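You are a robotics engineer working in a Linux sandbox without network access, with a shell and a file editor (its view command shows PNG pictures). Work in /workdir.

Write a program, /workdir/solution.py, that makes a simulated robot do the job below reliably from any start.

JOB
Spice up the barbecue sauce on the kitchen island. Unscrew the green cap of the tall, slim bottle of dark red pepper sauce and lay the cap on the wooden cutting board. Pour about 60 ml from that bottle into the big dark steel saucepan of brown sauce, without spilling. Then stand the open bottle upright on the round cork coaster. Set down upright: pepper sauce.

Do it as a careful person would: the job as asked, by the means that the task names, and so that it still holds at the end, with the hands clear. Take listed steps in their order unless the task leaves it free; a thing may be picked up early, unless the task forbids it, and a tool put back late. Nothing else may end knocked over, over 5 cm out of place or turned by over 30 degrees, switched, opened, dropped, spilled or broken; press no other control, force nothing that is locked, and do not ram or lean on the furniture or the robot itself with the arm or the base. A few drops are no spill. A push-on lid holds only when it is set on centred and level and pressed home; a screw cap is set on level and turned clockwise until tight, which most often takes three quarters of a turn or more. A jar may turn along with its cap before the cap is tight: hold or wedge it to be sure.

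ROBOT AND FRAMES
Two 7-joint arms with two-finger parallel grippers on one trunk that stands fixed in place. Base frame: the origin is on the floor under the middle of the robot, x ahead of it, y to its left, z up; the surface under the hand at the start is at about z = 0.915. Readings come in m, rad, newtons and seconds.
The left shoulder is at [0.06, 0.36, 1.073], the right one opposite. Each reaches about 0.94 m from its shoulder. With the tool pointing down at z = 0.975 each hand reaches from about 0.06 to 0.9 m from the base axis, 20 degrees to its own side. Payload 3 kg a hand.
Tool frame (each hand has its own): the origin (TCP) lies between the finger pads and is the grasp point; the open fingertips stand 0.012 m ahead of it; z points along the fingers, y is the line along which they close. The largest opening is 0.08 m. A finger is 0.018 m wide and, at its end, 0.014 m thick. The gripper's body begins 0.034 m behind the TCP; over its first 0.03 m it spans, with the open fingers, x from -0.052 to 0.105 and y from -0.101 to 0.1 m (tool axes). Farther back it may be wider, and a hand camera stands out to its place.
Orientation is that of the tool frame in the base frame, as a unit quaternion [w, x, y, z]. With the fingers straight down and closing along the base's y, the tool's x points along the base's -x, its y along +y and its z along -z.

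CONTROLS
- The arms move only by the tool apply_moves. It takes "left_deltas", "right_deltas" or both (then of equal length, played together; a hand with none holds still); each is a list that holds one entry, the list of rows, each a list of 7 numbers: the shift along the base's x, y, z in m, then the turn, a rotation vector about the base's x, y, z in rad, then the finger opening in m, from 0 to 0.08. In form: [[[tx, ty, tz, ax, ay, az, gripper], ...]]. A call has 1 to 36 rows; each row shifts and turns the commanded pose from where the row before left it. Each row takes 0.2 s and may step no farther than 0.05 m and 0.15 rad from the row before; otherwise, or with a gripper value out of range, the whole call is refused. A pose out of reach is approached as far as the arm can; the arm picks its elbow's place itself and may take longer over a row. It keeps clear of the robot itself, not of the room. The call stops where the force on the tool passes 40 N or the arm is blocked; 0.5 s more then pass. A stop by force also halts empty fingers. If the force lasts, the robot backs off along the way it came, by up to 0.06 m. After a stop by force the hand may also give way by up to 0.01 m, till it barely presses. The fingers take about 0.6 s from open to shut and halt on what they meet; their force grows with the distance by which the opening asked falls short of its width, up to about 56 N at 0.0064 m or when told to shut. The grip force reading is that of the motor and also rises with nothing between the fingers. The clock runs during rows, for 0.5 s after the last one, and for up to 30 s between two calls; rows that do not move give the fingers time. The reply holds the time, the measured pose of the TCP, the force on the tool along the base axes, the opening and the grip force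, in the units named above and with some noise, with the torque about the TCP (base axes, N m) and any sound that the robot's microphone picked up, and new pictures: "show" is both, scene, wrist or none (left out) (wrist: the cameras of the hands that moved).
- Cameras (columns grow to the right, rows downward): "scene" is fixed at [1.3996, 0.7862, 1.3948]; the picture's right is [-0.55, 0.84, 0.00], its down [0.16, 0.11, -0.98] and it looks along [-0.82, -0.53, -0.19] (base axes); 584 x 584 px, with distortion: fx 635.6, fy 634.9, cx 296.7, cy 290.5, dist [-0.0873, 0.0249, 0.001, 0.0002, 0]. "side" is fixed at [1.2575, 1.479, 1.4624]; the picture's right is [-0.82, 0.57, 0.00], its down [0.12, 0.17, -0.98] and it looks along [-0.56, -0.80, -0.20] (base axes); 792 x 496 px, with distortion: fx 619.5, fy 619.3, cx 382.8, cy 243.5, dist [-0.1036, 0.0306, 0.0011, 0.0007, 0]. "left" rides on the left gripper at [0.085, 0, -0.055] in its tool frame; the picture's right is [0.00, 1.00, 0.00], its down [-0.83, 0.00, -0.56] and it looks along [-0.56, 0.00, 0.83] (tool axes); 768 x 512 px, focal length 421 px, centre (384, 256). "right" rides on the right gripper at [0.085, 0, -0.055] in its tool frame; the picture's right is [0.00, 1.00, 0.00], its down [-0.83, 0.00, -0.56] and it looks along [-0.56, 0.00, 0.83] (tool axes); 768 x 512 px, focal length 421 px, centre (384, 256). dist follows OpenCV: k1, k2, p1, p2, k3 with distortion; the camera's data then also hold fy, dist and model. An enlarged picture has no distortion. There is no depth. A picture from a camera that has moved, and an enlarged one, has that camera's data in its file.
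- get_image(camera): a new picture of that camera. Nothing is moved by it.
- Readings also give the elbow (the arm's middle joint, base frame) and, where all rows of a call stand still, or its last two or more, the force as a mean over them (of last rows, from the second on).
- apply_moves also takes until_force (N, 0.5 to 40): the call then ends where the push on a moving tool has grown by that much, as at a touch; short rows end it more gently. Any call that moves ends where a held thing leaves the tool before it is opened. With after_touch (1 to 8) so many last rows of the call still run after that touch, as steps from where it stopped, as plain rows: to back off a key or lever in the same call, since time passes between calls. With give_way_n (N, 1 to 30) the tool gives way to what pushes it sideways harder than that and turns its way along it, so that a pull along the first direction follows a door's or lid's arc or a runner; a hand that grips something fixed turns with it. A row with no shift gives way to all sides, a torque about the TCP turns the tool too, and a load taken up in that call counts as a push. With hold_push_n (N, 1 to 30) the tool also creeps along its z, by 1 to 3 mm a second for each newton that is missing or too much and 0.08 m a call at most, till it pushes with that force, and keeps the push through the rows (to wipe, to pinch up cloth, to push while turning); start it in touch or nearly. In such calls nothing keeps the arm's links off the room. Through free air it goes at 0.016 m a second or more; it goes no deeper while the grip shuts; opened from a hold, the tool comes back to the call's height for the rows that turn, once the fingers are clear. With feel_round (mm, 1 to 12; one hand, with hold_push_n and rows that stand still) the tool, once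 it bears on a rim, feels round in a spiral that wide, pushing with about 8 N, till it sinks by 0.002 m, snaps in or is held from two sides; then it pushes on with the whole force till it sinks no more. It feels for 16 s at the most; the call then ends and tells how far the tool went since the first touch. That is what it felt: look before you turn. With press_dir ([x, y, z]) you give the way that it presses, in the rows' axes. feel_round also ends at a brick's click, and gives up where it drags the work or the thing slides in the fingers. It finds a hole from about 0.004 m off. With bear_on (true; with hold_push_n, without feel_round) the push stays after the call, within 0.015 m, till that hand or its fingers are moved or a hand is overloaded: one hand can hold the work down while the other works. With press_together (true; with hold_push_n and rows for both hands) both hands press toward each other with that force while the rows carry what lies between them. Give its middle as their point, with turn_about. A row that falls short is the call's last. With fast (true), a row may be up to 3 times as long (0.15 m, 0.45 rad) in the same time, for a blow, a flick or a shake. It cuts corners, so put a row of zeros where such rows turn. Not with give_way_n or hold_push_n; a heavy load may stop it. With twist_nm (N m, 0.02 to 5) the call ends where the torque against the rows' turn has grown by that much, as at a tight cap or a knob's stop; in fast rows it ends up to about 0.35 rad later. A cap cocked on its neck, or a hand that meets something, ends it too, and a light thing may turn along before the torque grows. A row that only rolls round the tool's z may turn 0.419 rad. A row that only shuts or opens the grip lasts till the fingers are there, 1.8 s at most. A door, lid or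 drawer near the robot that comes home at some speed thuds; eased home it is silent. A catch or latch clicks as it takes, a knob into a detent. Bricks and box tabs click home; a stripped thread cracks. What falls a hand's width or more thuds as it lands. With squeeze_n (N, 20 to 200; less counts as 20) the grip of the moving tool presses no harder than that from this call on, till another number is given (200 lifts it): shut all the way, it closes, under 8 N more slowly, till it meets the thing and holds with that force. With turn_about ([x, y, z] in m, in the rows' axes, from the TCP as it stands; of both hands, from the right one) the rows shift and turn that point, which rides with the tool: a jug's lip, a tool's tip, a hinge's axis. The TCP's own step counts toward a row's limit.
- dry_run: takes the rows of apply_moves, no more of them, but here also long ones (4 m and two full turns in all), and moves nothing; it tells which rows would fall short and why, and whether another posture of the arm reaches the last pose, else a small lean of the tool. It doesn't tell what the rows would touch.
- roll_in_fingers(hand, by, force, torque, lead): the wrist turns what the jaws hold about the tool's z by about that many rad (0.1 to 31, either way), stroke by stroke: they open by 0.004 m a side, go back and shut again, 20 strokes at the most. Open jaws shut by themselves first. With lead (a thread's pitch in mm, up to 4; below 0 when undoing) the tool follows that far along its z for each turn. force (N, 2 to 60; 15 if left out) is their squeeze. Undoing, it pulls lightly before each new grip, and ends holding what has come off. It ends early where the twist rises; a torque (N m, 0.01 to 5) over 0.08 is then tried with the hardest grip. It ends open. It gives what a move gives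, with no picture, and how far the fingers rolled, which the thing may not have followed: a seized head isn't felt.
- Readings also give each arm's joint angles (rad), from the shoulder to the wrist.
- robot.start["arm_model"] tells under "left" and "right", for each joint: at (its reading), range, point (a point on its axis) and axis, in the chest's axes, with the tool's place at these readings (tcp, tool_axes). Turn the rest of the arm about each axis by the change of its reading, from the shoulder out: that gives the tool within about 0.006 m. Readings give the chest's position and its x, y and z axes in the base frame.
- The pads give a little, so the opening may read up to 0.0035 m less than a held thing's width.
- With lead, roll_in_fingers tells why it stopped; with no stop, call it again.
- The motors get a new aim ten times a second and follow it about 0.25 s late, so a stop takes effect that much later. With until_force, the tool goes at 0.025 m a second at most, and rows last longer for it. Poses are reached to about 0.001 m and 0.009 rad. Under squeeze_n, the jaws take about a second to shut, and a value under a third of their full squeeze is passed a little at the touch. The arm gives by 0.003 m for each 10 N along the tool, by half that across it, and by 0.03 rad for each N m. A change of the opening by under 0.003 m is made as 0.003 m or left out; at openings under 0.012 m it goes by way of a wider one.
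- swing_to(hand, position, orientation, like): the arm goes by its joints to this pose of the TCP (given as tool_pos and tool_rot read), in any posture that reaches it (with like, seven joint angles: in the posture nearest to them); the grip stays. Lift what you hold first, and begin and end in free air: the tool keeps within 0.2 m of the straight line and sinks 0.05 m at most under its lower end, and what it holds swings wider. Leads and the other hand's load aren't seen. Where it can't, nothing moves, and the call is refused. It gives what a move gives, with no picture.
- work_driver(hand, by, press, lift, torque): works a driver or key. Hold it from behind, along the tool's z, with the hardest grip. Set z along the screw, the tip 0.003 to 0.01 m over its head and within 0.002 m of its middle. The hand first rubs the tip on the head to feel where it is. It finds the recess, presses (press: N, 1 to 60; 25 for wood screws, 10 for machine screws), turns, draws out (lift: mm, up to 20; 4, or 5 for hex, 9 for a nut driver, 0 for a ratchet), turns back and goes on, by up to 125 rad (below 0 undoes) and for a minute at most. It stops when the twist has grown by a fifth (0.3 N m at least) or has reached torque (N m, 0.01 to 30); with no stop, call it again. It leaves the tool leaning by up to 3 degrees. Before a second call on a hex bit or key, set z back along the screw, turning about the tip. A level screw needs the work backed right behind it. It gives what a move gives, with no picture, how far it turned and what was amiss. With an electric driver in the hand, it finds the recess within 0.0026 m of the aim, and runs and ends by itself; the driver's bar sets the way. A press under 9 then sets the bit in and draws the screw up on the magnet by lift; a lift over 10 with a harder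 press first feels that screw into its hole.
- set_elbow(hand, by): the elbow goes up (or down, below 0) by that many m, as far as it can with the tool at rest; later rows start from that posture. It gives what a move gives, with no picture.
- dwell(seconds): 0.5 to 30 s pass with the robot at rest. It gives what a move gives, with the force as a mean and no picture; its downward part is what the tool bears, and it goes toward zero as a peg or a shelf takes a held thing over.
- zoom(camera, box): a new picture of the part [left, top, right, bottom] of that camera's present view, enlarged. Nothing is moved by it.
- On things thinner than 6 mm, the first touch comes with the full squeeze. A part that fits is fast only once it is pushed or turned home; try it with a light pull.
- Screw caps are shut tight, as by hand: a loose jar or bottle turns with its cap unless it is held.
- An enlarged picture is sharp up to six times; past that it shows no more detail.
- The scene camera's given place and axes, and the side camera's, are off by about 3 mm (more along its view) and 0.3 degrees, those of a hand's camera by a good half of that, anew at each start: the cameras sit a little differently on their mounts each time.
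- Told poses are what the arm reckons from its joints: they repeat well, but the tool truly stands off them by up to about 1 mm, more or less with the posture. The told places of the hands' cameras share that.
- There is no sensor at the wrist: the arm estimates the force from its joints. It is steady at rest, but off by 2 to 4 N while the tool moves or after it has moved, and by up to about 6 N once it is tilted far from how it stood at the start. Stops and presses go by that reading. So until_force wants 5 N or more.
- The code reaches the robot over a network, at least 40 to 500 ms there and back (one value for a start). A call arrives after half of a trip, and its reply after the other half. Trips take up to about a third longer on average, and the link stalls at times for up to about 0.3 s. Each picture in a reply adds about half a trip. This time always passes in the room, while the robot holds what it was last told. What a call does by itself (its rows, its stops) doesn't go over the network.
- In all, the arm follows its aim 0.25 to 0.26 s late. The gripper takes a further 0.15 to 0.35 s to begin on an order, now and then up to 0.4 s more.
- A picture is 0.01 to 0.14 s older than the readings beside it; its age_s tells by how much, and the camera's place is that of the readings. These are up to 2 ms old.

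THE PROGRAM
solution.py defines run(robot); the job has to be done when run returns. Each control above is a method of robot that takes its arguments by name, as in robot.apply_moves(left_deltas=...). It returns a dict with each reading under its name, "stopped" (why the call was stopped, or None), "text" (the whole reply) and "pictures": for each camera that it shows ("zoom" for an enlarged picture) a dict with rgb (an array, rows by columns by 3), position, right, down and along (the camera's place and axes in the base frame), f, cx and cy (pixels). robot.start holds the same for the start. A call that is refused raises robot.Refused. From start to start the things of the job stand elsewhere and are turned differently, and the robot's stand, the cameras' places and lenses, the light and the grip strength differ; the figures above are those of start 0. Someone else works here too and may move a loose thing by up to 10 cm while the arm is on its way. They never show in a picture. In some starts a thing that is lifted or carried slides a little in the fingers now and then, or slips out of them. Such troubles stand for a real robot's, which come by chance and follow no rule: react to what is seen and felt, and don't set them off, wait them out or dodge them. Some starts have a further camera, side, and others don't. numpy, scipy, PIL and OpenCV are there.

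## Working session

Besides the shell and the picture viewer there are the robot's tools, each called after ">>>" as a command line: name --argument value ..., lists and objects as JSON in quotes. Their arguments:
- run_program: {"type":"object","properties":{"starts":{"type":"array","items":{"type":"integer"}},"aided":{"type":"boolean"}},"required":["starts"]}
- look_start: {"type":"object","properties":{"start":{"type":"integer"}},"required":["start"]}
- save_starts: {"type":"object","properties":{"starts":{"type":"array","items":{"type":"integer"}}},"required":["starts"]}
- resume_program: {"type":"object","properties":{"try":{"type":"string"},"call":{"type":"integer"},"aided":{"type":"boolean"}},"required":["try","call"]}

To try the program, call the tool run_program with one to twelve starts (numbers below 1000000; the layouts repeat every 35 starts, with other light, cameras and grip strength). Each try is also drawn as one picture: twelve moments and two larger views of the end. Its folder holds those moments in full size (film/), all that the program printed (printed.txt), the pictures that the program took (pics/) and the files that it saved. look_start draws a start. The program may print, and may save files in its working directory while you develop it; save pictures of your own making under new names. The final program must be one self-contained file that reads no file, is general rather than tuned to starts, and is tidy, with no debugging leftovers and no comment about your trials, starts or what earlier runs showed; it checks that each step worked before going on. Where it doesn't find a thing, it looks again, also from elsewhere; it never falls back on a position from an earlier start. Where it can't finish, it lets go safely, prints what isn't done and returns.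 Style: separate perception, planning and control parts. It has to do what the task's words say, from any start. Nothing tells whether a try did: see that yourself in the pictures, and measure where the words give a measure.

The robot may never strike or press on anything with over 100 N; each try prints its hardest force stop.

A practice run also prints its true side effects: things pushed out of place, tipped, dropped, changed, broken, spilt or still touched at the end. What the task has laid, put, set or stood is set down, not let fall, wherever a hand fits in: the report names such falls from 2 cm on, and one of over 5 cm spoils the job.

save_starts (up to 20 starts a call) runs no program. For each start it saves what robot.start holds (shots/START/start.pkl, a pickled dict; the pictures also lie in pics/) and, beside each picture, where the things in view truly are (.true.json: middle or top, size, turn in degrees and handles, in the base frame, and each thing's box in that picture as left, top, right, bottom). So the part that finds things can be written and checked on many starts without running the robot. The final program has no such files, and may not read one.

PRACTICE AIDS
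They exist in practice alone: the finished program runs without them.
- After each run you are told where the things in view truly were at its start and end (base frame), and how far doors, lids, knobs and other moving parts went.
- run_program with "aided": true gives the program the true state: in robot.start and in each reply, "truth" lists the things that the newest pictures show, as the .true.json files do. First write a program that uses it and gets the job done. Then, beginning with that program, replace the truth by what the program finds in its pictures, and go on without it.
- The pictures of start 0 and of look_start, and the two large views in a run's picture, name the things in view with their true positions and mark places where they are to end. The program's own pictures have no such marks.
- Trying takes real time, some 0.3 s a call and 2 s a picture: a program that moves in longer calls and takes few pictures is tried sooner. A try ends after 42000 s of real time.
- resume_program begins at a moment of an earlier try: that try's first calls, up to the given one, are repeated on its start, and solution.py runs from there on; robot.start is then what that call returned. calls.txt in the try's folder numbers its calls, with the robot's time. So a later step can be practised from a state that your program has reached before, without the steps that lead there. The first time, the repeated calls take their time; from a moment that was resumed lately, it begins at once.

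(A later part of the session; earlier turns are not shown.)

View /workdir/my/sc0.png

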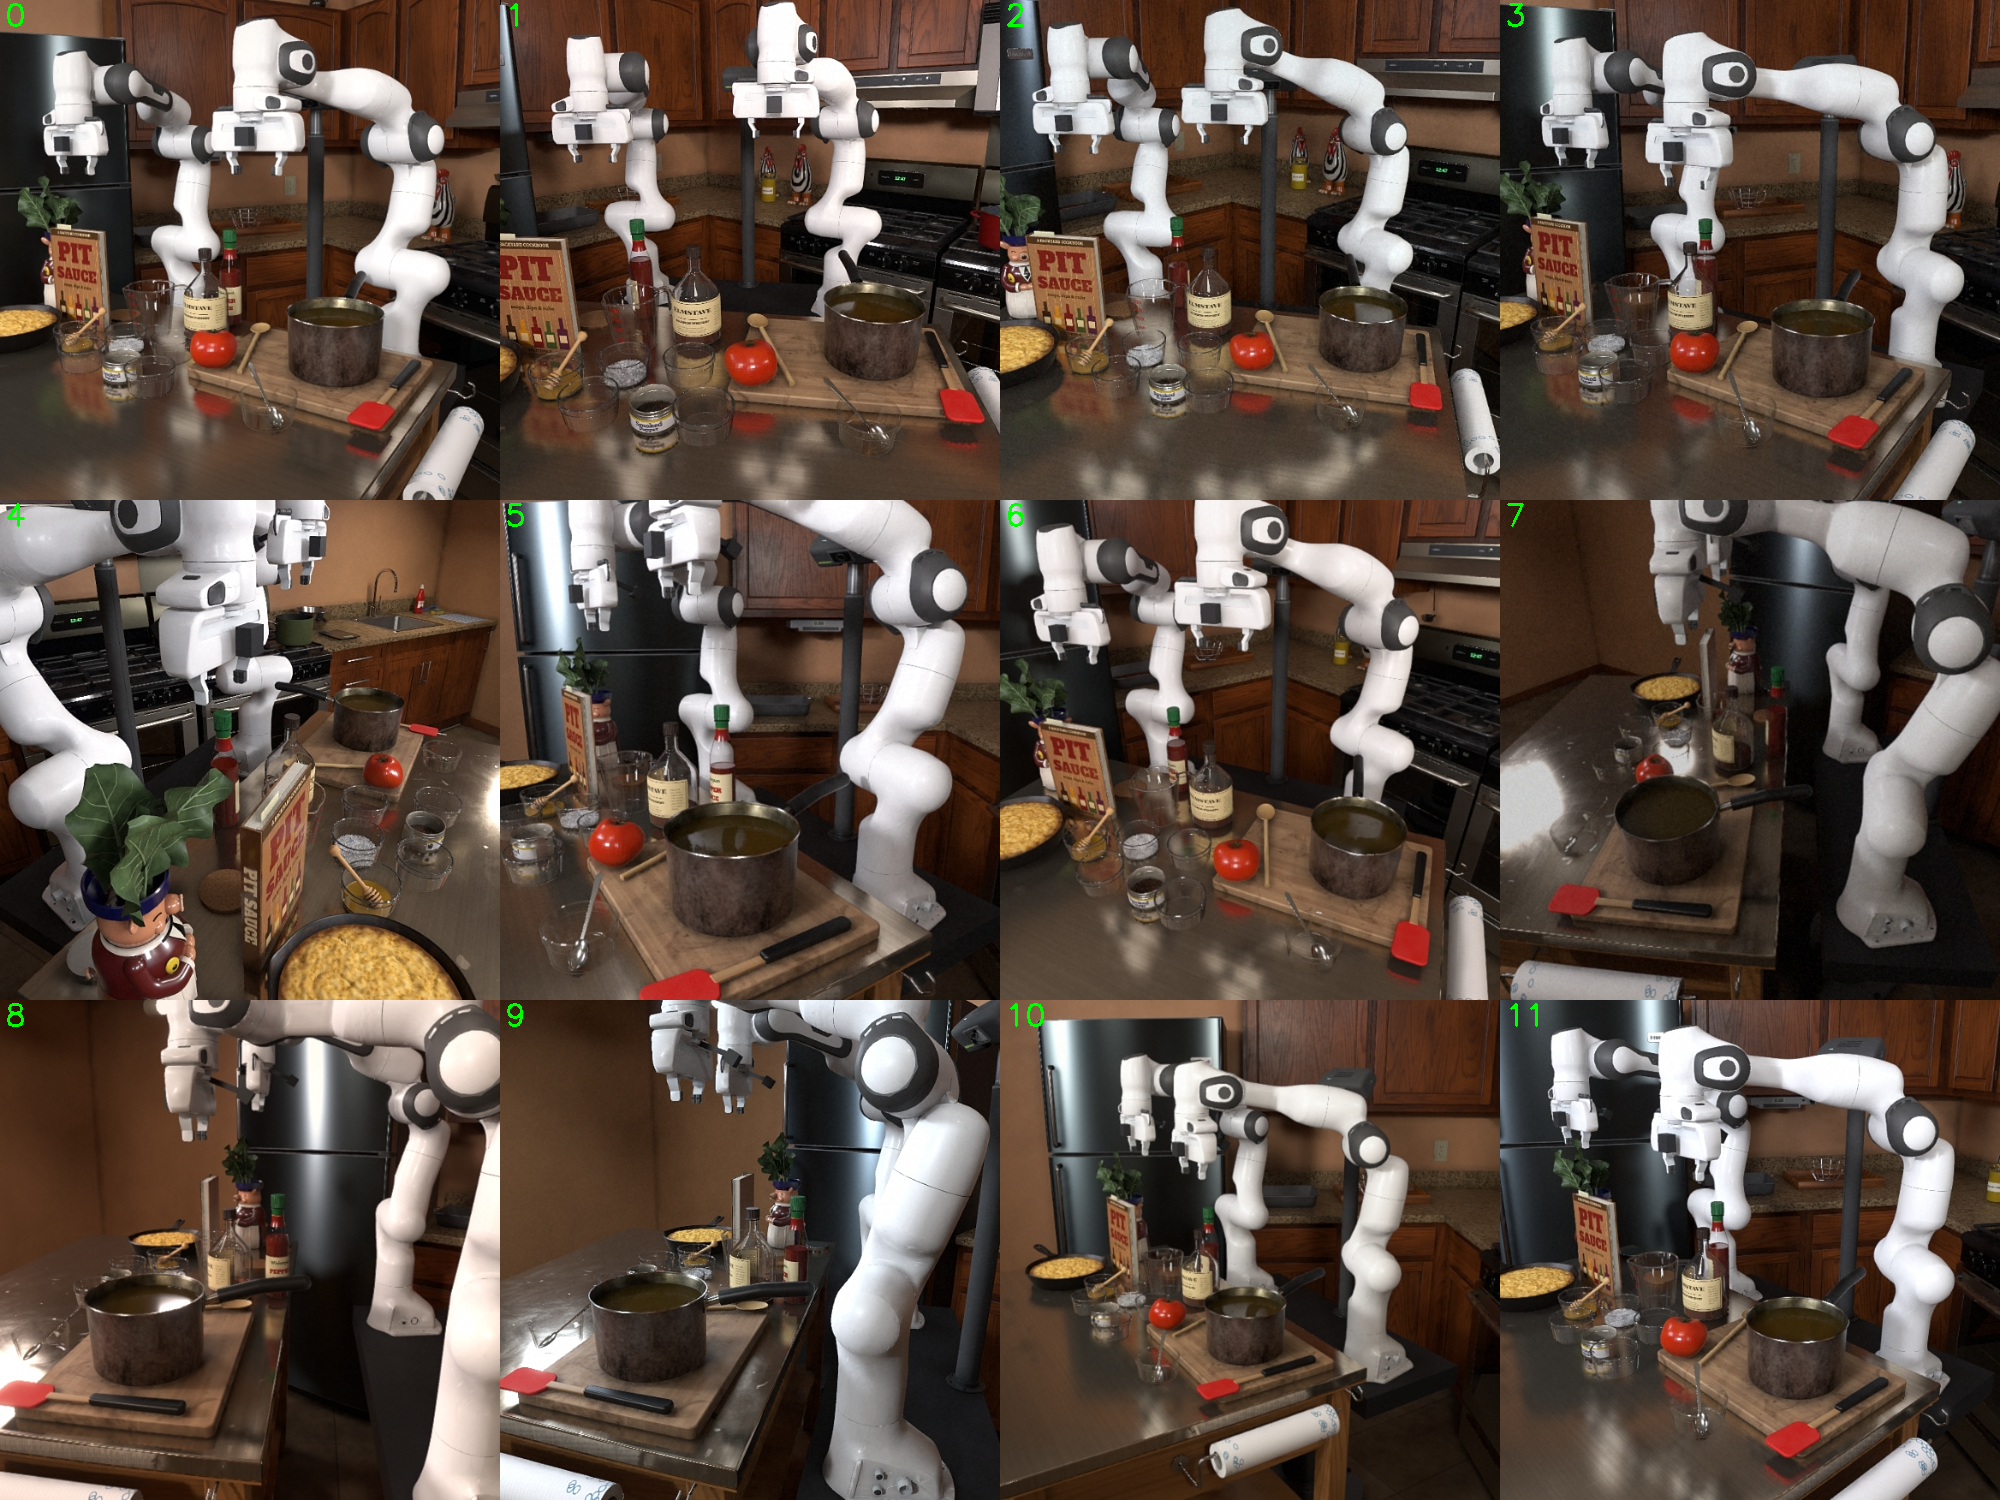

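View /workdir/my/sc1.png

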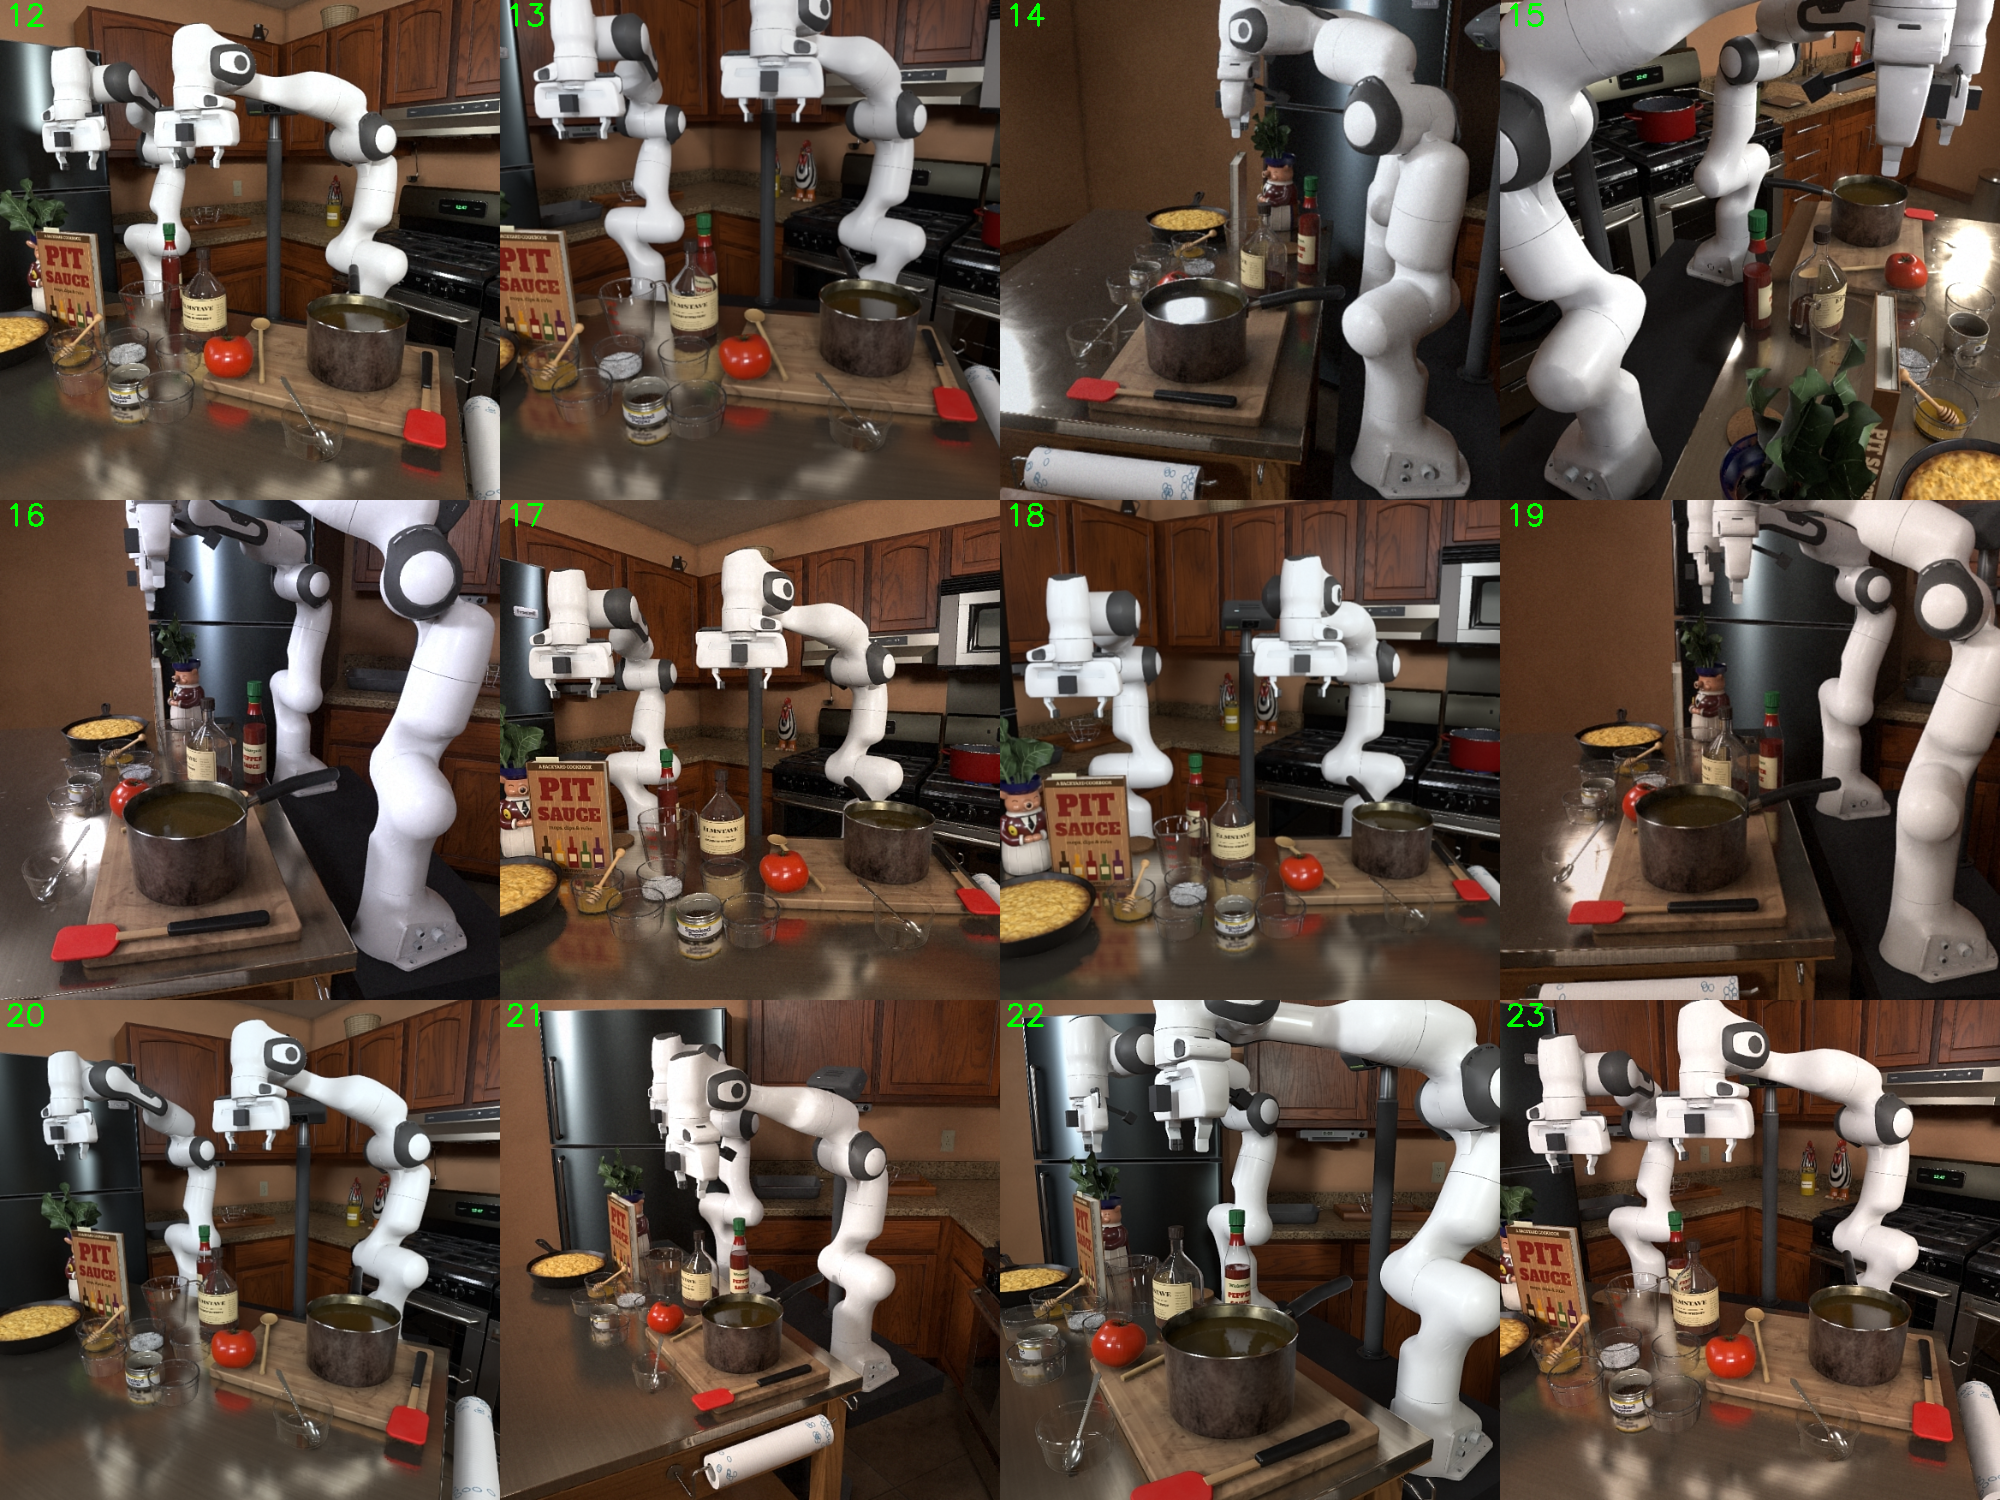

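```bash
cd /workdir; cat > /tmp/tab.py <<'E'
import pickle,json,glob,numpy as np,collections
D=collections.defaultdict(list)
for s in range(35):
    st=pickle.load(open(f'shots/{s}/start.pkl','rb'))
    T={}
    for f in sorted(glob.glob(f'shots/{s}/pics/*.true.json')):
        for t in json.load(open(f))['things']:
            T[(t['name'],tuple(t['centre']))]=t
    b=[t for (k,_),t in T.items() if k=='wooden cutting board'][0]
    off=np.array(b['centre'])-[0.438,0.299,0.926]
    for (k,_),t in T.items():
        if k=='lid': k+=str(t['size'])
        D[k].append((s,np.array(t['centre'])-off,t.get('size'),t.get('yaw'),t.get('foot_top_z')))
    print(s,np.round(off,2),np.round(st['pictures']['side']['position'],2),st['pictures']['scene']['rgb'].shape,st['pictures']['side']['rgb'].shape,st['pictures']['left']['rgb'].shape,st['pictures']['left']['f'],st['left_tool_pos'],st['right_tool_pos'])
for k,v in D.items():
    c=np.array([x[1] for x in v]); print(k,len(v),c.min(0).round(3),c.max(0).round(3),set(str(x[2]) for x in v) ,v[0][3],v[0][4])
E
python3 /tmp/tab.py
cat > /tmp/m.py <<'E'
import cv2,numpy as np
ims=[]
for s in range(12):
    im=cv2.imread(f'shots/{s}/pics/000_side.png'); im=cv2.resize(im,(660,440)); cv2.putText(im,str(s),(5,25),0,1,(0,255,0),2); ims.append(im)
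cv2.imwrite(f'my/sd.png',np.vstack([np.hstack(ims[i*3:i*3+3]) for i in range(4)]))
E
python3 /tmp/m.py
```

```text
0 [0. 0. 0.] [1.26 1.48 1.46] (584, 584, 3) (496, 792, 3) (512, 768, 3) 420.6 [0.4851, 0.194, 1.3446] [0.5113, -0.3181, 1.3367]
1 [0.25 0.05 0.  ] [1.04 0.7  1.77] (584, 584, 3) (496, 792, 3) (512, 768, 3) 420.6 [0.4515, 0.1771, 1.3759] [0.4925, -0.2703, 1.3214]
2 [0. 0. 0.] [0.44 0.99 1.45] (584, 584, 3) (496, 792, 3) (512, 768, 3) 420.6 [0.3359, 0.0017, 1.4014] [0.4075, -0.3514, 1.3779]
3 [ 0.   -0.05  0.  ] [1.22 1.18 2.02] (584, 584, 3) (496, 792, 3) (512, 768, 3) 420.6 [0.4849, 0.0152, 1.3026] [0.4718, -0.3454, 1.3234]
4 [0. 0. 0.] [0.24 2.74 2.09] (584, 584, 3) (496, 792, 3) (512, 768, 3) 420.6 [0.3351, 0.0229, 1.4028] [0.3882, -0.3364, 1.3031]
5 [0.   0.05 0.  ] [0.05 0.91 1.68] (584, 584, 3) (496, 792, 3) (512, 768, 3) 420.6 [0.4274, 0.2295, 1.4005] [0.4743, -0.1002, 1.3458]
6 [0.   0.05 0.  ] [0.27 0.95 1.66] (584, 584, 3) (496, 792, 3) (512, 768, 3) 420.6 [0.4027, 0.0783, 1.396] [0.4411, -0.2952, 1.3412]
7 [0.05 0.05 0.  ] [0.04 1.45 2.2 ] (584, 584, 3) (496, 792, 3) (512, 768, 3) 420.6 [0.459, 0.2373, 1.3493] [0.4609, -0.1526, 1.3914]
8 [ 0.15 -0.05  0.  ] [1.48 0.5  1.81] (584, 584, 3) (496, 792, 3) (512, 768, 3) 420.6 [0.5278, 0.1576, 1.3166] [0.4692, -0.2848, 1.388]
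9 [0.   0.05 0.  ] [0.56 0.89 1.69] (584, 584, 3) (496, 792, 3) (512, 768, 3) 420.6 [0.4418, 0.2012, 1.3869] [0.461, -0.1503, 1.375]
10 [0.05 0.05 0.  ] [0.34 0.93 1.69] (584, 584, 3) (496, 792, 3) (512, 768, 3) 420.6 [0.4725, 0.1084, 1.3306] [0.4929, -0.2374, 1.3515]
11 [0. 0. 0.] [1.38 0.2  1.92] (584, 584, 3) (496, 792, 3) (512, 768, 3) 420.6 [0.4816, 0.0625, 1.3092] [0.5044, -0.3996, 1.3277]
12 [0.   0.05 0.  ] [1.06 0.91 1.91] (584, 584, 3) (496, 792, 3) (512, 768, 3) 420.6 [0.4094, 0.0303, 1.3461] [0.431, -0.3102, 1.3434]
13 [ 0.05 -0.05  0.  ] [0.13 0.83 1.65] (584, 584, 3) (496, 792, 3) (512, 768, 3) 420.6 [0.4009, 0.0892, 1.4029] [0.4028, -0.3322, 1.3695]
14 [0. 0. 0.] [1.43 0.68 1.54] (584, 584, 3) (496, 792, 3) (512, 768, 3) 420.6 [0.411, 0.0103, 1.3233] [0.4947, -0.3941, 1.3889]
15 [0. 0. 0.] [0.03 0.57 1.96] (584, 584, 3) (496, 792, 3) (512, 768, 3) 420.6 [0.5589, 0.1019, 1.3044] [0.4633, -0.2727, 1.3813]
16 [0. 0. 0.] [0.16 1.15 1.9 ] (584, 584, 3) (496, 792, 3) (512, 768, 3) 420.6 [0.4552, 0.1676, 1.4017] [0.4844, -0.2038, 1.3481]
17 [0. 0. 0.] [0.31 0.82 1.77] (584, 584, 3) (496, 792, 3) (512, 768, 3) 420.6 [0.4099, 0.021, 1.3461] [0.4055, -0.3849, 1.3288]
18 [0. 0. 0.] [0.66 0.78 1.71] (584, 584, 3) (496, 792, 3) (512, 768, 3) 420.6 [0.471, 0.117, 1.3649] [0.4985, -0.3638, 1.3279]
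19 [0.05 0.   0.  ] [0.74 0.81 1.63] (584, 584, 3) (496, 792, 3) (512, 768, 3) 420.6 [0.3948, 0.1136, 1.3994] [0.4511, -0.2577, 1.3736]
20 [0. 0. 0.] [0.13 1.33 1.53] (584, 584, 3) (496, 792, 3) (512, 768, 3) 420.6 [0.3325, 0.0491, 1.4053] [0.4599, -0.4733, 1.3899]
21 [0.   0.05 0.  ] [ 1.32 -1.13  1.86] (584, 584, 3) (496, 792, 3) (512, 768, 3) 420.6 [0.5434, 0.3692, 1.3671] [0.4033, -0.0752, 1.4051]
22 [ 0.   -0.05  0.  ] [ 1.52 -0.06  1.39] (584, 584, 3) (496, 792, 3) (512, 768, 3) 420.6 [0.446, 0.1915, 1.321] [0.4893, -0.2803, 1.31]
23 [0. 0. 0.] [0.87 1.46 1.99] (584, 584, 3) (496, 792, 3) (512, 768, 3) 420.6 [0.41, 0.022, 1.3382] [0.4221, -0.306, 1.3031]
24 [0. 0. 0.] [1.19 0.25 1.53] (584, 584, 3) (496, 792, 3) (512, 768, 3) 420.6 [0.5664, 0.221, 1.3306] [0.4649, -0.2386, 1.3873]
25 [0. 0. 0.] [0.78 1.02 1.98] (584, 584, 3) (496, 792, 3) (512, 768, 3) 420.6 [0.3361, -0.0087, 1.405] [0.4811, -0.4769, 1.3923]
26 [0.05 0.   0.  ] [0.78 0.8  1.63] (584, 584, 3) (496, 792, 3) (512, 768, 3) 420.6 [0.465, 0.1378, 1.3442] [0.4456, -0.3347, 1.3972]
27 [0. 0. 0.] [0.17 1.02 1.38] (584, 584, 3) (496, 792, 3) (512, 768, 3) 420.6 [0.4096, 0.0147, 1.3317] [0.3609, -0.3248, 1.3963]
28 [0.05 0.05 0.  ] [0.44 0.9  1.75] (584, 584, 3) (496, 792, 3) (512, 768, 3) 420.6 [0.4803, 0.0694, 1.3173] [0.456, -0.3283, 1.4017]
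29 [0. 0. 0.] [0.91 0.03 1.93] (584, 584, 3) (496, 792, 3) (512, 768, 3) 420.6 [0.509, 0.1298, 1.3244] [0.4441, -0.3848, 1.3665]
30 [0. 0. 0.] [0.87 1.36 2.17] (584, 584, 3) (496, 792, 3) (512, 768, 3) 420.6 [0.4797, 0.0733, 1.3432] [0.4451, -0.3625, 1.3472]
31 [0.   0.05 0.  ] [-0.3   0.77  2.16] (584, 584, 3) (496, 792, 3) (512, 768, 3) 420.6 [0.4029, 0.0777, 1.3696] [0.4242, -0.2356, 1.4021]
32 [0.2 0.1 0. ] [0.09 1.03 1.32] (584, 584, 3) (496, 792, 3) (512, 768, 3) 420.6 [0.4659, 0.2582, 1.3914] [0.464, -0.1418, 1.3189]
33 [0. 0. 0.] [0.36 0.89 1.7 ] (584, 584, 3) (496, 792, 3) (512, 768, 3) 420.6 [0.4728, 0.1084, 1.3769] [0.5221, -0.2676, 1.3508]
34 [0.15 0.05 0.  ] [0.99 0.72 1.69] (584, 584, 3) (496, 792, 3) (512, 768, 3) 420.6 [0.478, 0.1935, 1.3077] [0.5154, -0.186, 1.3383]
pepper sauce bottle 35 [ 0.239 -0.222  1.041] [0.276 0.015 1.041] {'[0.058, 0.058, 0.253]'} 90.0 [0.915, 1.168]
wooden cutting board 35 [0.438 0.299 0.926] [0.438 0.299 0.926] {'[0.433, 0.306, 0.022]'} 90.0 [0.915, 0.937]
steel saucepan 35 [0.353 0.333 1.011] [0.353 0.333 1.011] {'[0.364, 0.197, 0.149]'} -169.0 [0.937, 1.086]
cork coaster 35 [ 0.258 -0.363  0.919] [ 0.392 -0.192  0.919] {'[0.1, 0.1, 0.008]'} 53.0 [0.915, 0.923]
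cookbook cover 35 [ 0.501 -0.361  1.047] [ 0.501 -0.36   1.047] {'None'} None None
first chapters of the cookbook 35 [ 0.496 -0.362  1.046] [ 0.496 -0.361  1.046] {'None'} None None
banded bunch of collard greens 34 [ 0.413 -0.539  1.115] [ 0.413 -0.539  1.115] {'[0.199, 0.137, 0.389]'} 90.0 [0.916, 1.313]
cookbook 35 [ 0.488 -0.363  1.052] [ 0.488 -0.363  1.052] {'[0.181, 0.028, 0.274]'} 93.0 [0.915, 1.189]
lid[0.033, 0.033, 0.022] 35 [ 0.363 -0.037  1.127] [ 0.363 -0.037  1.127] {'[0.033, 0.033, 0.022]'} 94.0 [1.116, 1.138]
lid[0.035, 0.035, 0.03] 35 [ 0.239 -0.222  1.156] [0.276 0.015 1.156] {'[0.035, 0.035, 0.03]'} 90.0 [1.141, 1.171]
tomato 25 [0.541 0.121 0.97 ] [0.541 0.121 0.97 ] {'None'} None None
honey dipper 13 [ 0.578 -0.24   0.962] [ 0.578 -0.239  0.962] {'[0.026, 0.026, 0.125]'} 88.0 [0.915, 1.01]
glass measuring jug 30 [ 0.411 -0.16   0.978] [ 0.411 -0.16   0.978] {'[0.134, 0.149, 0.125]'} 95.0 [0.915, 1.04]
wooden spoon 21 [0.426 0.143 0.944] [0.426 0.143 0.944] {'[0.291, 0.046, 0.014]'} -157.0 [0.937, 0.951]
pig-shaped vase 18 [ 0.387 -0.56   1.03 ] [ 0.387 -0.56   1.03 ] {'[0.152, 0.147, 0.231]'} 128.0 [0.915, 1.146]
honey ramekin 7 [ 0.608 -0.245  0.941] [ 0.609 -0.244  0.941] {'[0.102, 0.102, 0.052]'} 90.0 [0.915, 0.967]
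whiskey bottle 32 [ 0.363 -0.037  1.025] [ 0.363 -0.037  1.025] {'[0.111, 0.111, 0.22]'} 94.0 [0.915, 1.135]
empty ramekin 17 [ 0.532 -0.004  0.941] [0.676 0.065 0.941] {'[0.102, 0.102, 0.052]'} 90.0 [0.915, 0.967]
spice tin lid 1 [ 0.275 -0.55   0.921] [ 0.275 -0.55   0.921] {'[0.085, 0.083, 0.012]'} 90.0 [0.915, 0.927]
salt ramekin 5 [ 0.552 -0.133  0.941] [ 0.552 -0.132  0.941] {'[0.102, 0.102, 0.052]'} 90.0 [0.915, 0.967]
spice tin 1 [ 0.665 -0.027  0.938] [ 0.665 -0.027  0.938] {'[0.08, 0.08, 0.046]'} 98.0 [0.915, 0.961]
teaspoon 2 [0.641 0.307 0.955] [0.641 0.307 0.955] {'[0.147, 0.028, 0.009]'} -124.0 [0.914, 0.996]
mustard ramekin 2 [0.656 0.327 0.941] [0.656 0.327 0.941] {'[0.102, 0.102, 0.052]'} 90.0 [0.915, 0.967]
```

View /workdir/my/sd.png

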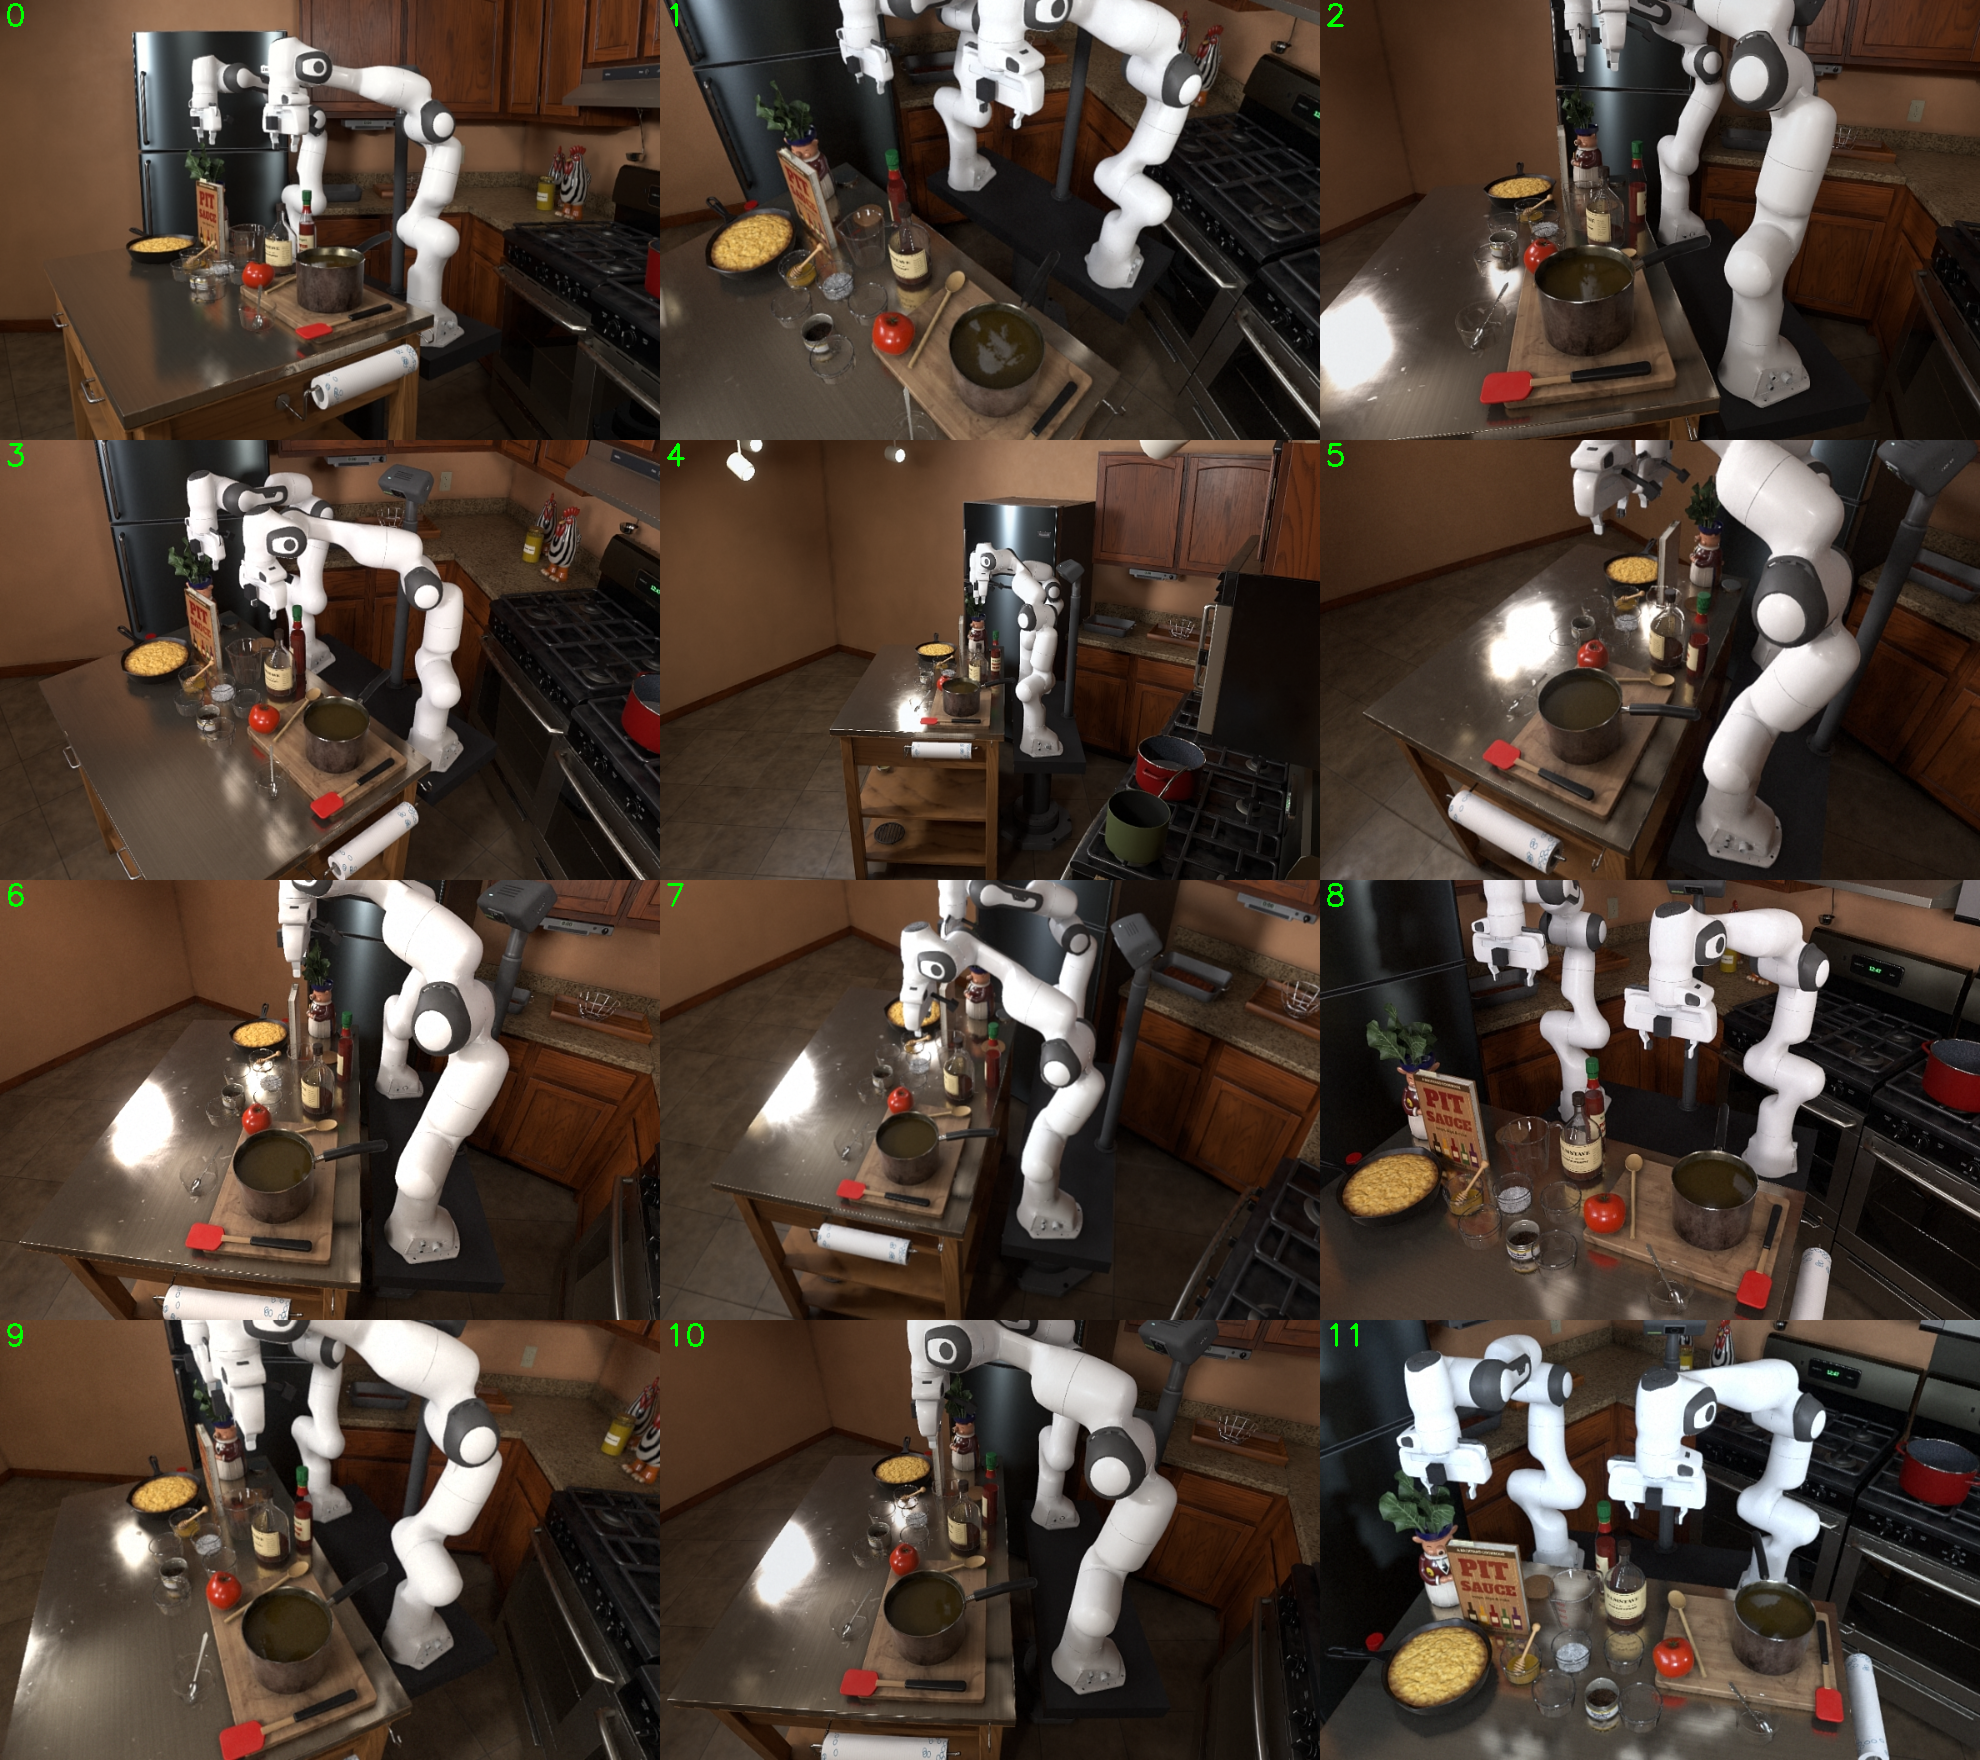

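```bash
cd /workdir; cat > solution.py <<'E'
import numpy as np, pickle, json
from scipy.spatial.transform import Rotation as Rot
def proj(p,P):
    d=np.asarray(P)-p['position']; x=d@p['right']/(d@p['along']); y=d@p['down']/(d@p['along'])
    k=p.get('dist',np.zeros(5)); r=x*x+y*y; s=1+k[0]*r+k[1]*r*r
    return p['cx']+p['f']*x*s,p['cy']+p['f']*y*s
def run(robot):
    st=robot.start
    print(st.keys()); print(json.dumps(st['truth'],default=str)[:1500])
    T=st['truth'] if isinstance(st['truth'],list) else st['truth']['things']
    b=[t for t in T if t['name']=='pepper sauce bottle'][0]['centre']
    for c in ('scene','side'):
        p=st['pictures'][c]; u,v=proj(p,b); _,v2=proj(p,np.array(b)+[0,0,.15]); h=abs(v2-v)
        r=robot.zoom(camera=c,box=[int(u-h),int(v-h),int(u+h),int(v+h)])
        print({k:(v if k!='rgb' else v.shape) for k,v in r['pictures']['zoom'].items()})
    print(r['text'], r.keys())
    r=robot.dry_run(left_deltas=[[[-0.2,-0.1,0,0,0,0,0.08],[-0.3,-0.1,0,0,0,0,0.08]]]); print(r)
    r=robot.dry_run(right_deltas=[[[-0.2,0.1,0,0,0,0,0.08],[0,0,0,0,-1.5,0,0.08]]]); print(r)
    n=20
    r=robot.apply_moves(left_deltas=[[[-0.2/n,0,0.08/n,0,0.5/n,0,0.08]]*n],right_deltas=[[[-0.2/n,0.1/n,0.08/n,0,0.5/n,0,0.08]]*n],show='both'); print(r['text']); print(r.keys())
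E
```

```text
(no output)
```

>>> run_program --starts '[0]' --aided true

```text
start 0: the program ran to its end; ended at 5 s after 5 calls; force stops 0; side effects: none; picture: runs/003_start0/film.png
truly, at the start (base frame, m): pepper sauce bottle middle [0.255, -0.039, 1.041], turned 90.0 degrees; wooden cutting board middle [0.438, 0.299, 0.926], turned 90.0 degrees; steel saucepan middle [0.353, 0.333, 1.011], turned -169.0 degrees; cork coaster middle [0.375, -0.33, 0.919], turned 53.0 degrees; cookbook cover middle [0.501, -0.361, 1.047], turned to 0.0 degrees (shut 0.0, open 175.0); first chapters of the cookbook middle [0.496, -0.362, 1.046], turned to 0.0 degrees (shut 0.0, open 165.0); banded bunch of collard greens middle [0.413, -0.539, 1.115], turned 90.0 degrees; cookbook middle [0.488, -0.363, 1.052], turned 93.0 degrees; lid middle [0.363, -0.037, 1.127], turned 94.0 degrees; lid middle [0.255, -0.039, 1.156], turned 90.0 degrees; tomato middle [0.541, 0.121, 0.97]; honey dipper middle [0.578, -0.24, 0.962], turned 88.0 degrees; glass measuring jug middle [0.411, -0.16, 0.978], turned 95.0 degrees; wooden spoon middle [0.426, 0.143, 0.944], turned -157.0 degrees; pig-shaped vase middle [0.387, -0.56, 1.03], turned 128.0 degrees; honey ramekin middle [0.608, -0.245, 0.941], turned 90.0 degrees
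truly, at the end (base frame, m): pepper sauce bottle middle [0.255, -0.039, 1.041], turned 90.0 degrees; wooden cutting board middle [0.438, 0.299, 0.926], turned 90.0 degrees; steel saucepan middle [0.353, 0.333, 1.011], turned -169.0 degrees; cork coaster middle [0.375, -0.33, 0.919], turned 53.0 degrees; lid middle [0.255, -0.039, 1.156], turned 90.0 degrees; lid middle [0.363, -0.037, 1.127], turned 94.0 degrees; banded bunch of collard greens middle [0.413, -0.539, 1.115], turned 90.0 degrees; cookbook middle [0.488, -0.363, 1.052], turned 93.0 degrees; first chapters of the cookbook middle [0.496, -0.362, 1.046], turned to 0.0 degrees (shut 0.0, open 165.0); cookbook cover middle [0.501, -0.361, 1.047], turned to 0.0 degrees (shut 0.0, open 175.0)
truly, parts that move: cookbook cover turns from 0 (shut) to 175 (open) degrees: 0 at the start, 0 to 0 on the way, 0 at the end; first chapters of the cookbook turns from 0 (shut) to 165 (open) degrees: 0 at the start, 0 to 0 on the way, 0 at the end
 1.127], 'size': [0.033, 0.033, 0.022], 'yaw': 94.0, 'tilt': 0, 'foot_top_z': [1.116, 1.138]}, {'name': 'lid', 'centre': [0.255, -0.039, 1.156], 'size': [0.035, 0.035, 0.03], 'yaw': 90.0, 'tilt': 0, 'foot_top_z': [1.141, 1.171]}, {'name': 'tomato', 'centre': [0.541, 0.121, 0.97], 'corners': [[0.499, 0.147, 0.976], [0.519, 0.078, 0.966], [0.583, 0.094, 0.966], [0.56, 0.165, 0.97]], 'top_z': 1.006}, {'name': 'honey dipper', 'centre': [0.578, -0.24, 0.962], 'size': [0.026, 0.026, 0.125], 'yaw': 88.0, 'tilt': 58, 'foot_top_z': [0.915, 1.01]}, {'name': 'glass measuring jug', 'centre': [0.411, -0.16, 0.978], 'size': [0.134, 0.149, 0.125], 'yaw': 95.0, 'tilt': 0, 'foot_top_z': [0.915, 1.04]}, {'name': 'wooden spoon', 'centre': [0.426, 0.143, 0.944], 'size': [0.291, 0.046, 0.014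], 'yaw': -157.0, 'tilt': 0, 'foot_top_z': [0.937, 0.951]}, {'name': 'pig-shaped vase', 'centre': [0.387, -0.56, 1.03], 'size': [0.152, 0.147, 0.231], 'yaw': 128.0, 'tilt': 0, 'foot_top_z': [0.915, 1.146]}, {'name': 'honey ramekin', 'centre': [0.608, -0.245, 0.941], 'size': [0.102, 0.102, 0.052], 'yaw': 90.0, 'tilt': 0, 'foot_top_z': [0.915, 0.967]}], 'pictures': {}}
time_s: 5.1
left_tool_pos: [0.2852, 0.1939, 1.4243]
left_tool_rot: [-0.248, 0.0, 0.969, -0.002]
left_ft_force: [0.3, 1.5, -2.1]
left_ft_torque: [-0.22, 0.2, 0.18]
left_width: 0.0799
left_finger_force: 0.1
left_joint angles: [0.222, -0.333, 0.131, 1.445, 0.335, 2.478, 0.555]
left_elbow: [0.032, 0.3551, 1.398]
right_tool_pos: [0.3122, -0.218, 1.4167]
right_tool_rot: [-0.246, -0.001, 0.969, 0.0]
right_ft_force: [-1.1, 1.3, -0.1]
right_ft_torque: [-0.04, 0.21, 0.17]
right_width: 0.0799
right_finger_force: 0.0
right_joint angles: [0.063, -0.304, 0.199, 1.426, 0.279, 2.482, 0.415]
right_elbow: [0.042, -0.3452, 1.3991]
left joints allow a turn about the tool's z of: [5.934, -5.411]
right joints allow a turn about the tool's z of: [5.236, -4.363]
chest position: [0.0003, -0.0002, 1.073]
chest axes: [[1.0, 0.0, -0.0003], [0.0, 1.0, 0.0001], [0.0003, -0.0001, 1.0]]
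dict_keys(['stopped', 'text', 'time_s', 'left_tool_pos', 'left_tool_rot', 'left_ft_force', 'left_ft_torque', 'left_width', 'left_finger_force', 'left_joint angles', 'left_elbow', 'right_tool_pos', 'right_tool_rot', 'right_ft_force', 'right_ft_torque', 'right_width', 'right_finger_force', 'right_joint angles', 'right_elbow', "left joints allow a turn about the tool's z of", "right joints allow a turn about the tool's z of", 'chest position', 'chest axes', 'truth', 'pictures'])
```

```bash
cd /workdir; ls -R runs/003_start0; grep -v "^{'stopped" runs/003_start0/printed.txt | cut -c1-400 | sed -n 3,6p; grep "^{'stopped" runs/003_start0/printed.txt | cut -c1-900; cat runs/003_start0/calls.txt
```

```text
runs/003_start0:
calls.txt
film
film.png
pics
printed.txt
solution.py

runs/003_start0/film:
00_0s.png
01_0s.png
02_0s.png
03_5s.png
04_5s.png
05_5s.png
06_5s.png
07_5s.png
08_5s.png
09_5s.png
10_5s.png
11_5s.png

runs/003_start0/pics:
000_left.json
000_left.png
000_right.json
000_right.png
000_scene.json
000_scene.png
000_side.json
000_side.png
001_zoom.json
001_zoom.png
002_zoom.json
002_zoom.png
005_left.json
005_left.png
005_right.json
005_right.png
005_scene.json
005_scene.png
{'position': array([1.3996, 0.7862, 1.3948]), 'right': array([-0.5453,  0.8382,  0.    ]), 'down': array([ 0.1628,  0.1059, -0.981 ]), 'along': array([-0.8223, -0.5349, -0.1942]), 'f': 2844.3, 'cx': 425.3, 'cy': 150.3, 'age_s': 0.057, 'rgb': (584, 584, 3)}
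{'position': array([1.2575, 1.479 , 1.4624]), 'right': array([-0.8218,  0.5698,  0.    ]), 'down': array([ 0.1155,  0.1666, -0.9792]), 'along': array([-0.5579, -0.8048, -0.2027]), 'f': 3109.6, 'cx': 467.9, 'cy': 178.6, 'age_s': 0.058, 'rgb': (498, 792, 3)}
5.02 times; it has an f, cx and cy of its own dict_keys(['stopped', 'text', '5.02 times; it has an f, cx and cy of its own', 'truth', 'pictures'])
time_s: 5.1
{'stopped': None, 'text': "left hand would fall short: row 2 (row 2: the arm would meet the robot's body; short by 0.032 m and 0.0 rad; no clear posture reaches the last pose from here; it does with the tool turned by [-0.192, 0.192, 0.0] rad about the base axes)", 'left hand would fall short': "row 2 (row 2: the arm would meet the robot's body; short by 0.032 m and 0.0 rad; no clear posture reaches the last pose from here; it does with the tool turned by [-0.192, 0.192, 0.0] rad about the base axes)", 'truth': [{'name': 'pepper sauce bottle', 'centre': [0.255, -0.039, 1.041], 'size': [0.058, 0.058, 0.253], 'yaw': 90.0, 'tilt': 0, 'foot_top_z': [0.915, 1.168]}, {'name': 'wooden cutting board', 'centre': [0.438, 0.299, 0.926], 'size': [0.433, 0.306, 0.022], 'yaw': 90.0, 'tilt': 0, 'foot_top_z': [0.915, 0.937]}, {'name': 'steel saucepan', 'centre': [0.353, 0.333, 1.011], 'size': [0.364, 0.
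{'stopped': None, 'text': 'every row is in reach', 'every row is in reach': '', 'truth': [{'name': 'pepper sauce bottle', 'centre': [0.255, -0.039, 1.041], 'size': [0.058, 0.058, 0.253], 'yaw': 90.0, 'tilt': 0, 'foot_top_z': [0.915, 1.168]}, {'name': 'wooden cutting board', 'centre': [0.438, 0.299, 0.926], 'size': [0.433, 0.306, 0.022], 'yaw': 90.0, 'tilt': 0, 'foot_top_z': [0.915, 0.937]}, {'name': 'steel saucepan', 'centre': [0.353, 0.333, 1.011], 'size': [0.364, 0.197, 0.149], 'yaw': -169.0, 'tilt': 0, 'foot_top_z': [0.937, 1.086]}, {'name': 'cork coaster', 'centre': [0.375, -0.33, 0.919], 'size': [0.1, 0.1, 0.008], 'yaw': 53.0, 'tilt': 0, 'foot_top_z': [0.915, 0.923]}, {'name': 'cookbook cover', 'centre': [0.501, -0.361, 1.047], 'handles': [[0.497, -0.274, 1.073]], 'moves': 'turns', 'axis': [0.0, 0.0, -1.0], 'pivot': [0.507, -0.45, 0.915], 'now': 0.0, 'shut_open': [0.0, 175.0]}, {'na
1 0.1 s zoom
2 0.3 s zoom
3 0.4 s dry_run
4 0.5 s dry_run
5 5.1 s apply_moves
```

```bash
cd /workdir; cat > my/tile.py <<'E'
import sys,cv2,numpy as np
# tile.py out cols cellw files...
out,cols,w=sys.argv[1],int(sys.argv[2]),int(sys.argv[3]); fs=sys.argv[4:]
ims=[]
for f in fs:
    im=cv2.imread(f); im=cv2.resize(im,(w,int(im.shape[0]*w/im.shape[1])),interpolation=cv2.INTER_AREA)
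    cv2.putText(im,'/'.join(f.split('/')[-3:]).replace('/pics','')[-34:],(3,14),0,0.45,(0,255,0),1); ims.append(im)
rows=[]
for i in range(0,len(ims),cols):
    r=ims[i:i+cols]; h=max(x.shape[0] for x in r)
    r=[np.pad(x,((0,h-x.shape[0]),(0,0),(0,0))) for x in r]; r=np.hstack(r); rows.append(np.pad(r,((0,0),(0,cols*w-r.shape[1]),(0,0))))
cv2.imwrite(out,np.vstack(rows))
E
R=runs/003_start0/pics; python3 my/tile.py my/t.png 2 768 $R/001_zoom.png $R/002_zoom.png $R/005_left.png $R/005_right.png
```

```text
(no output)
```

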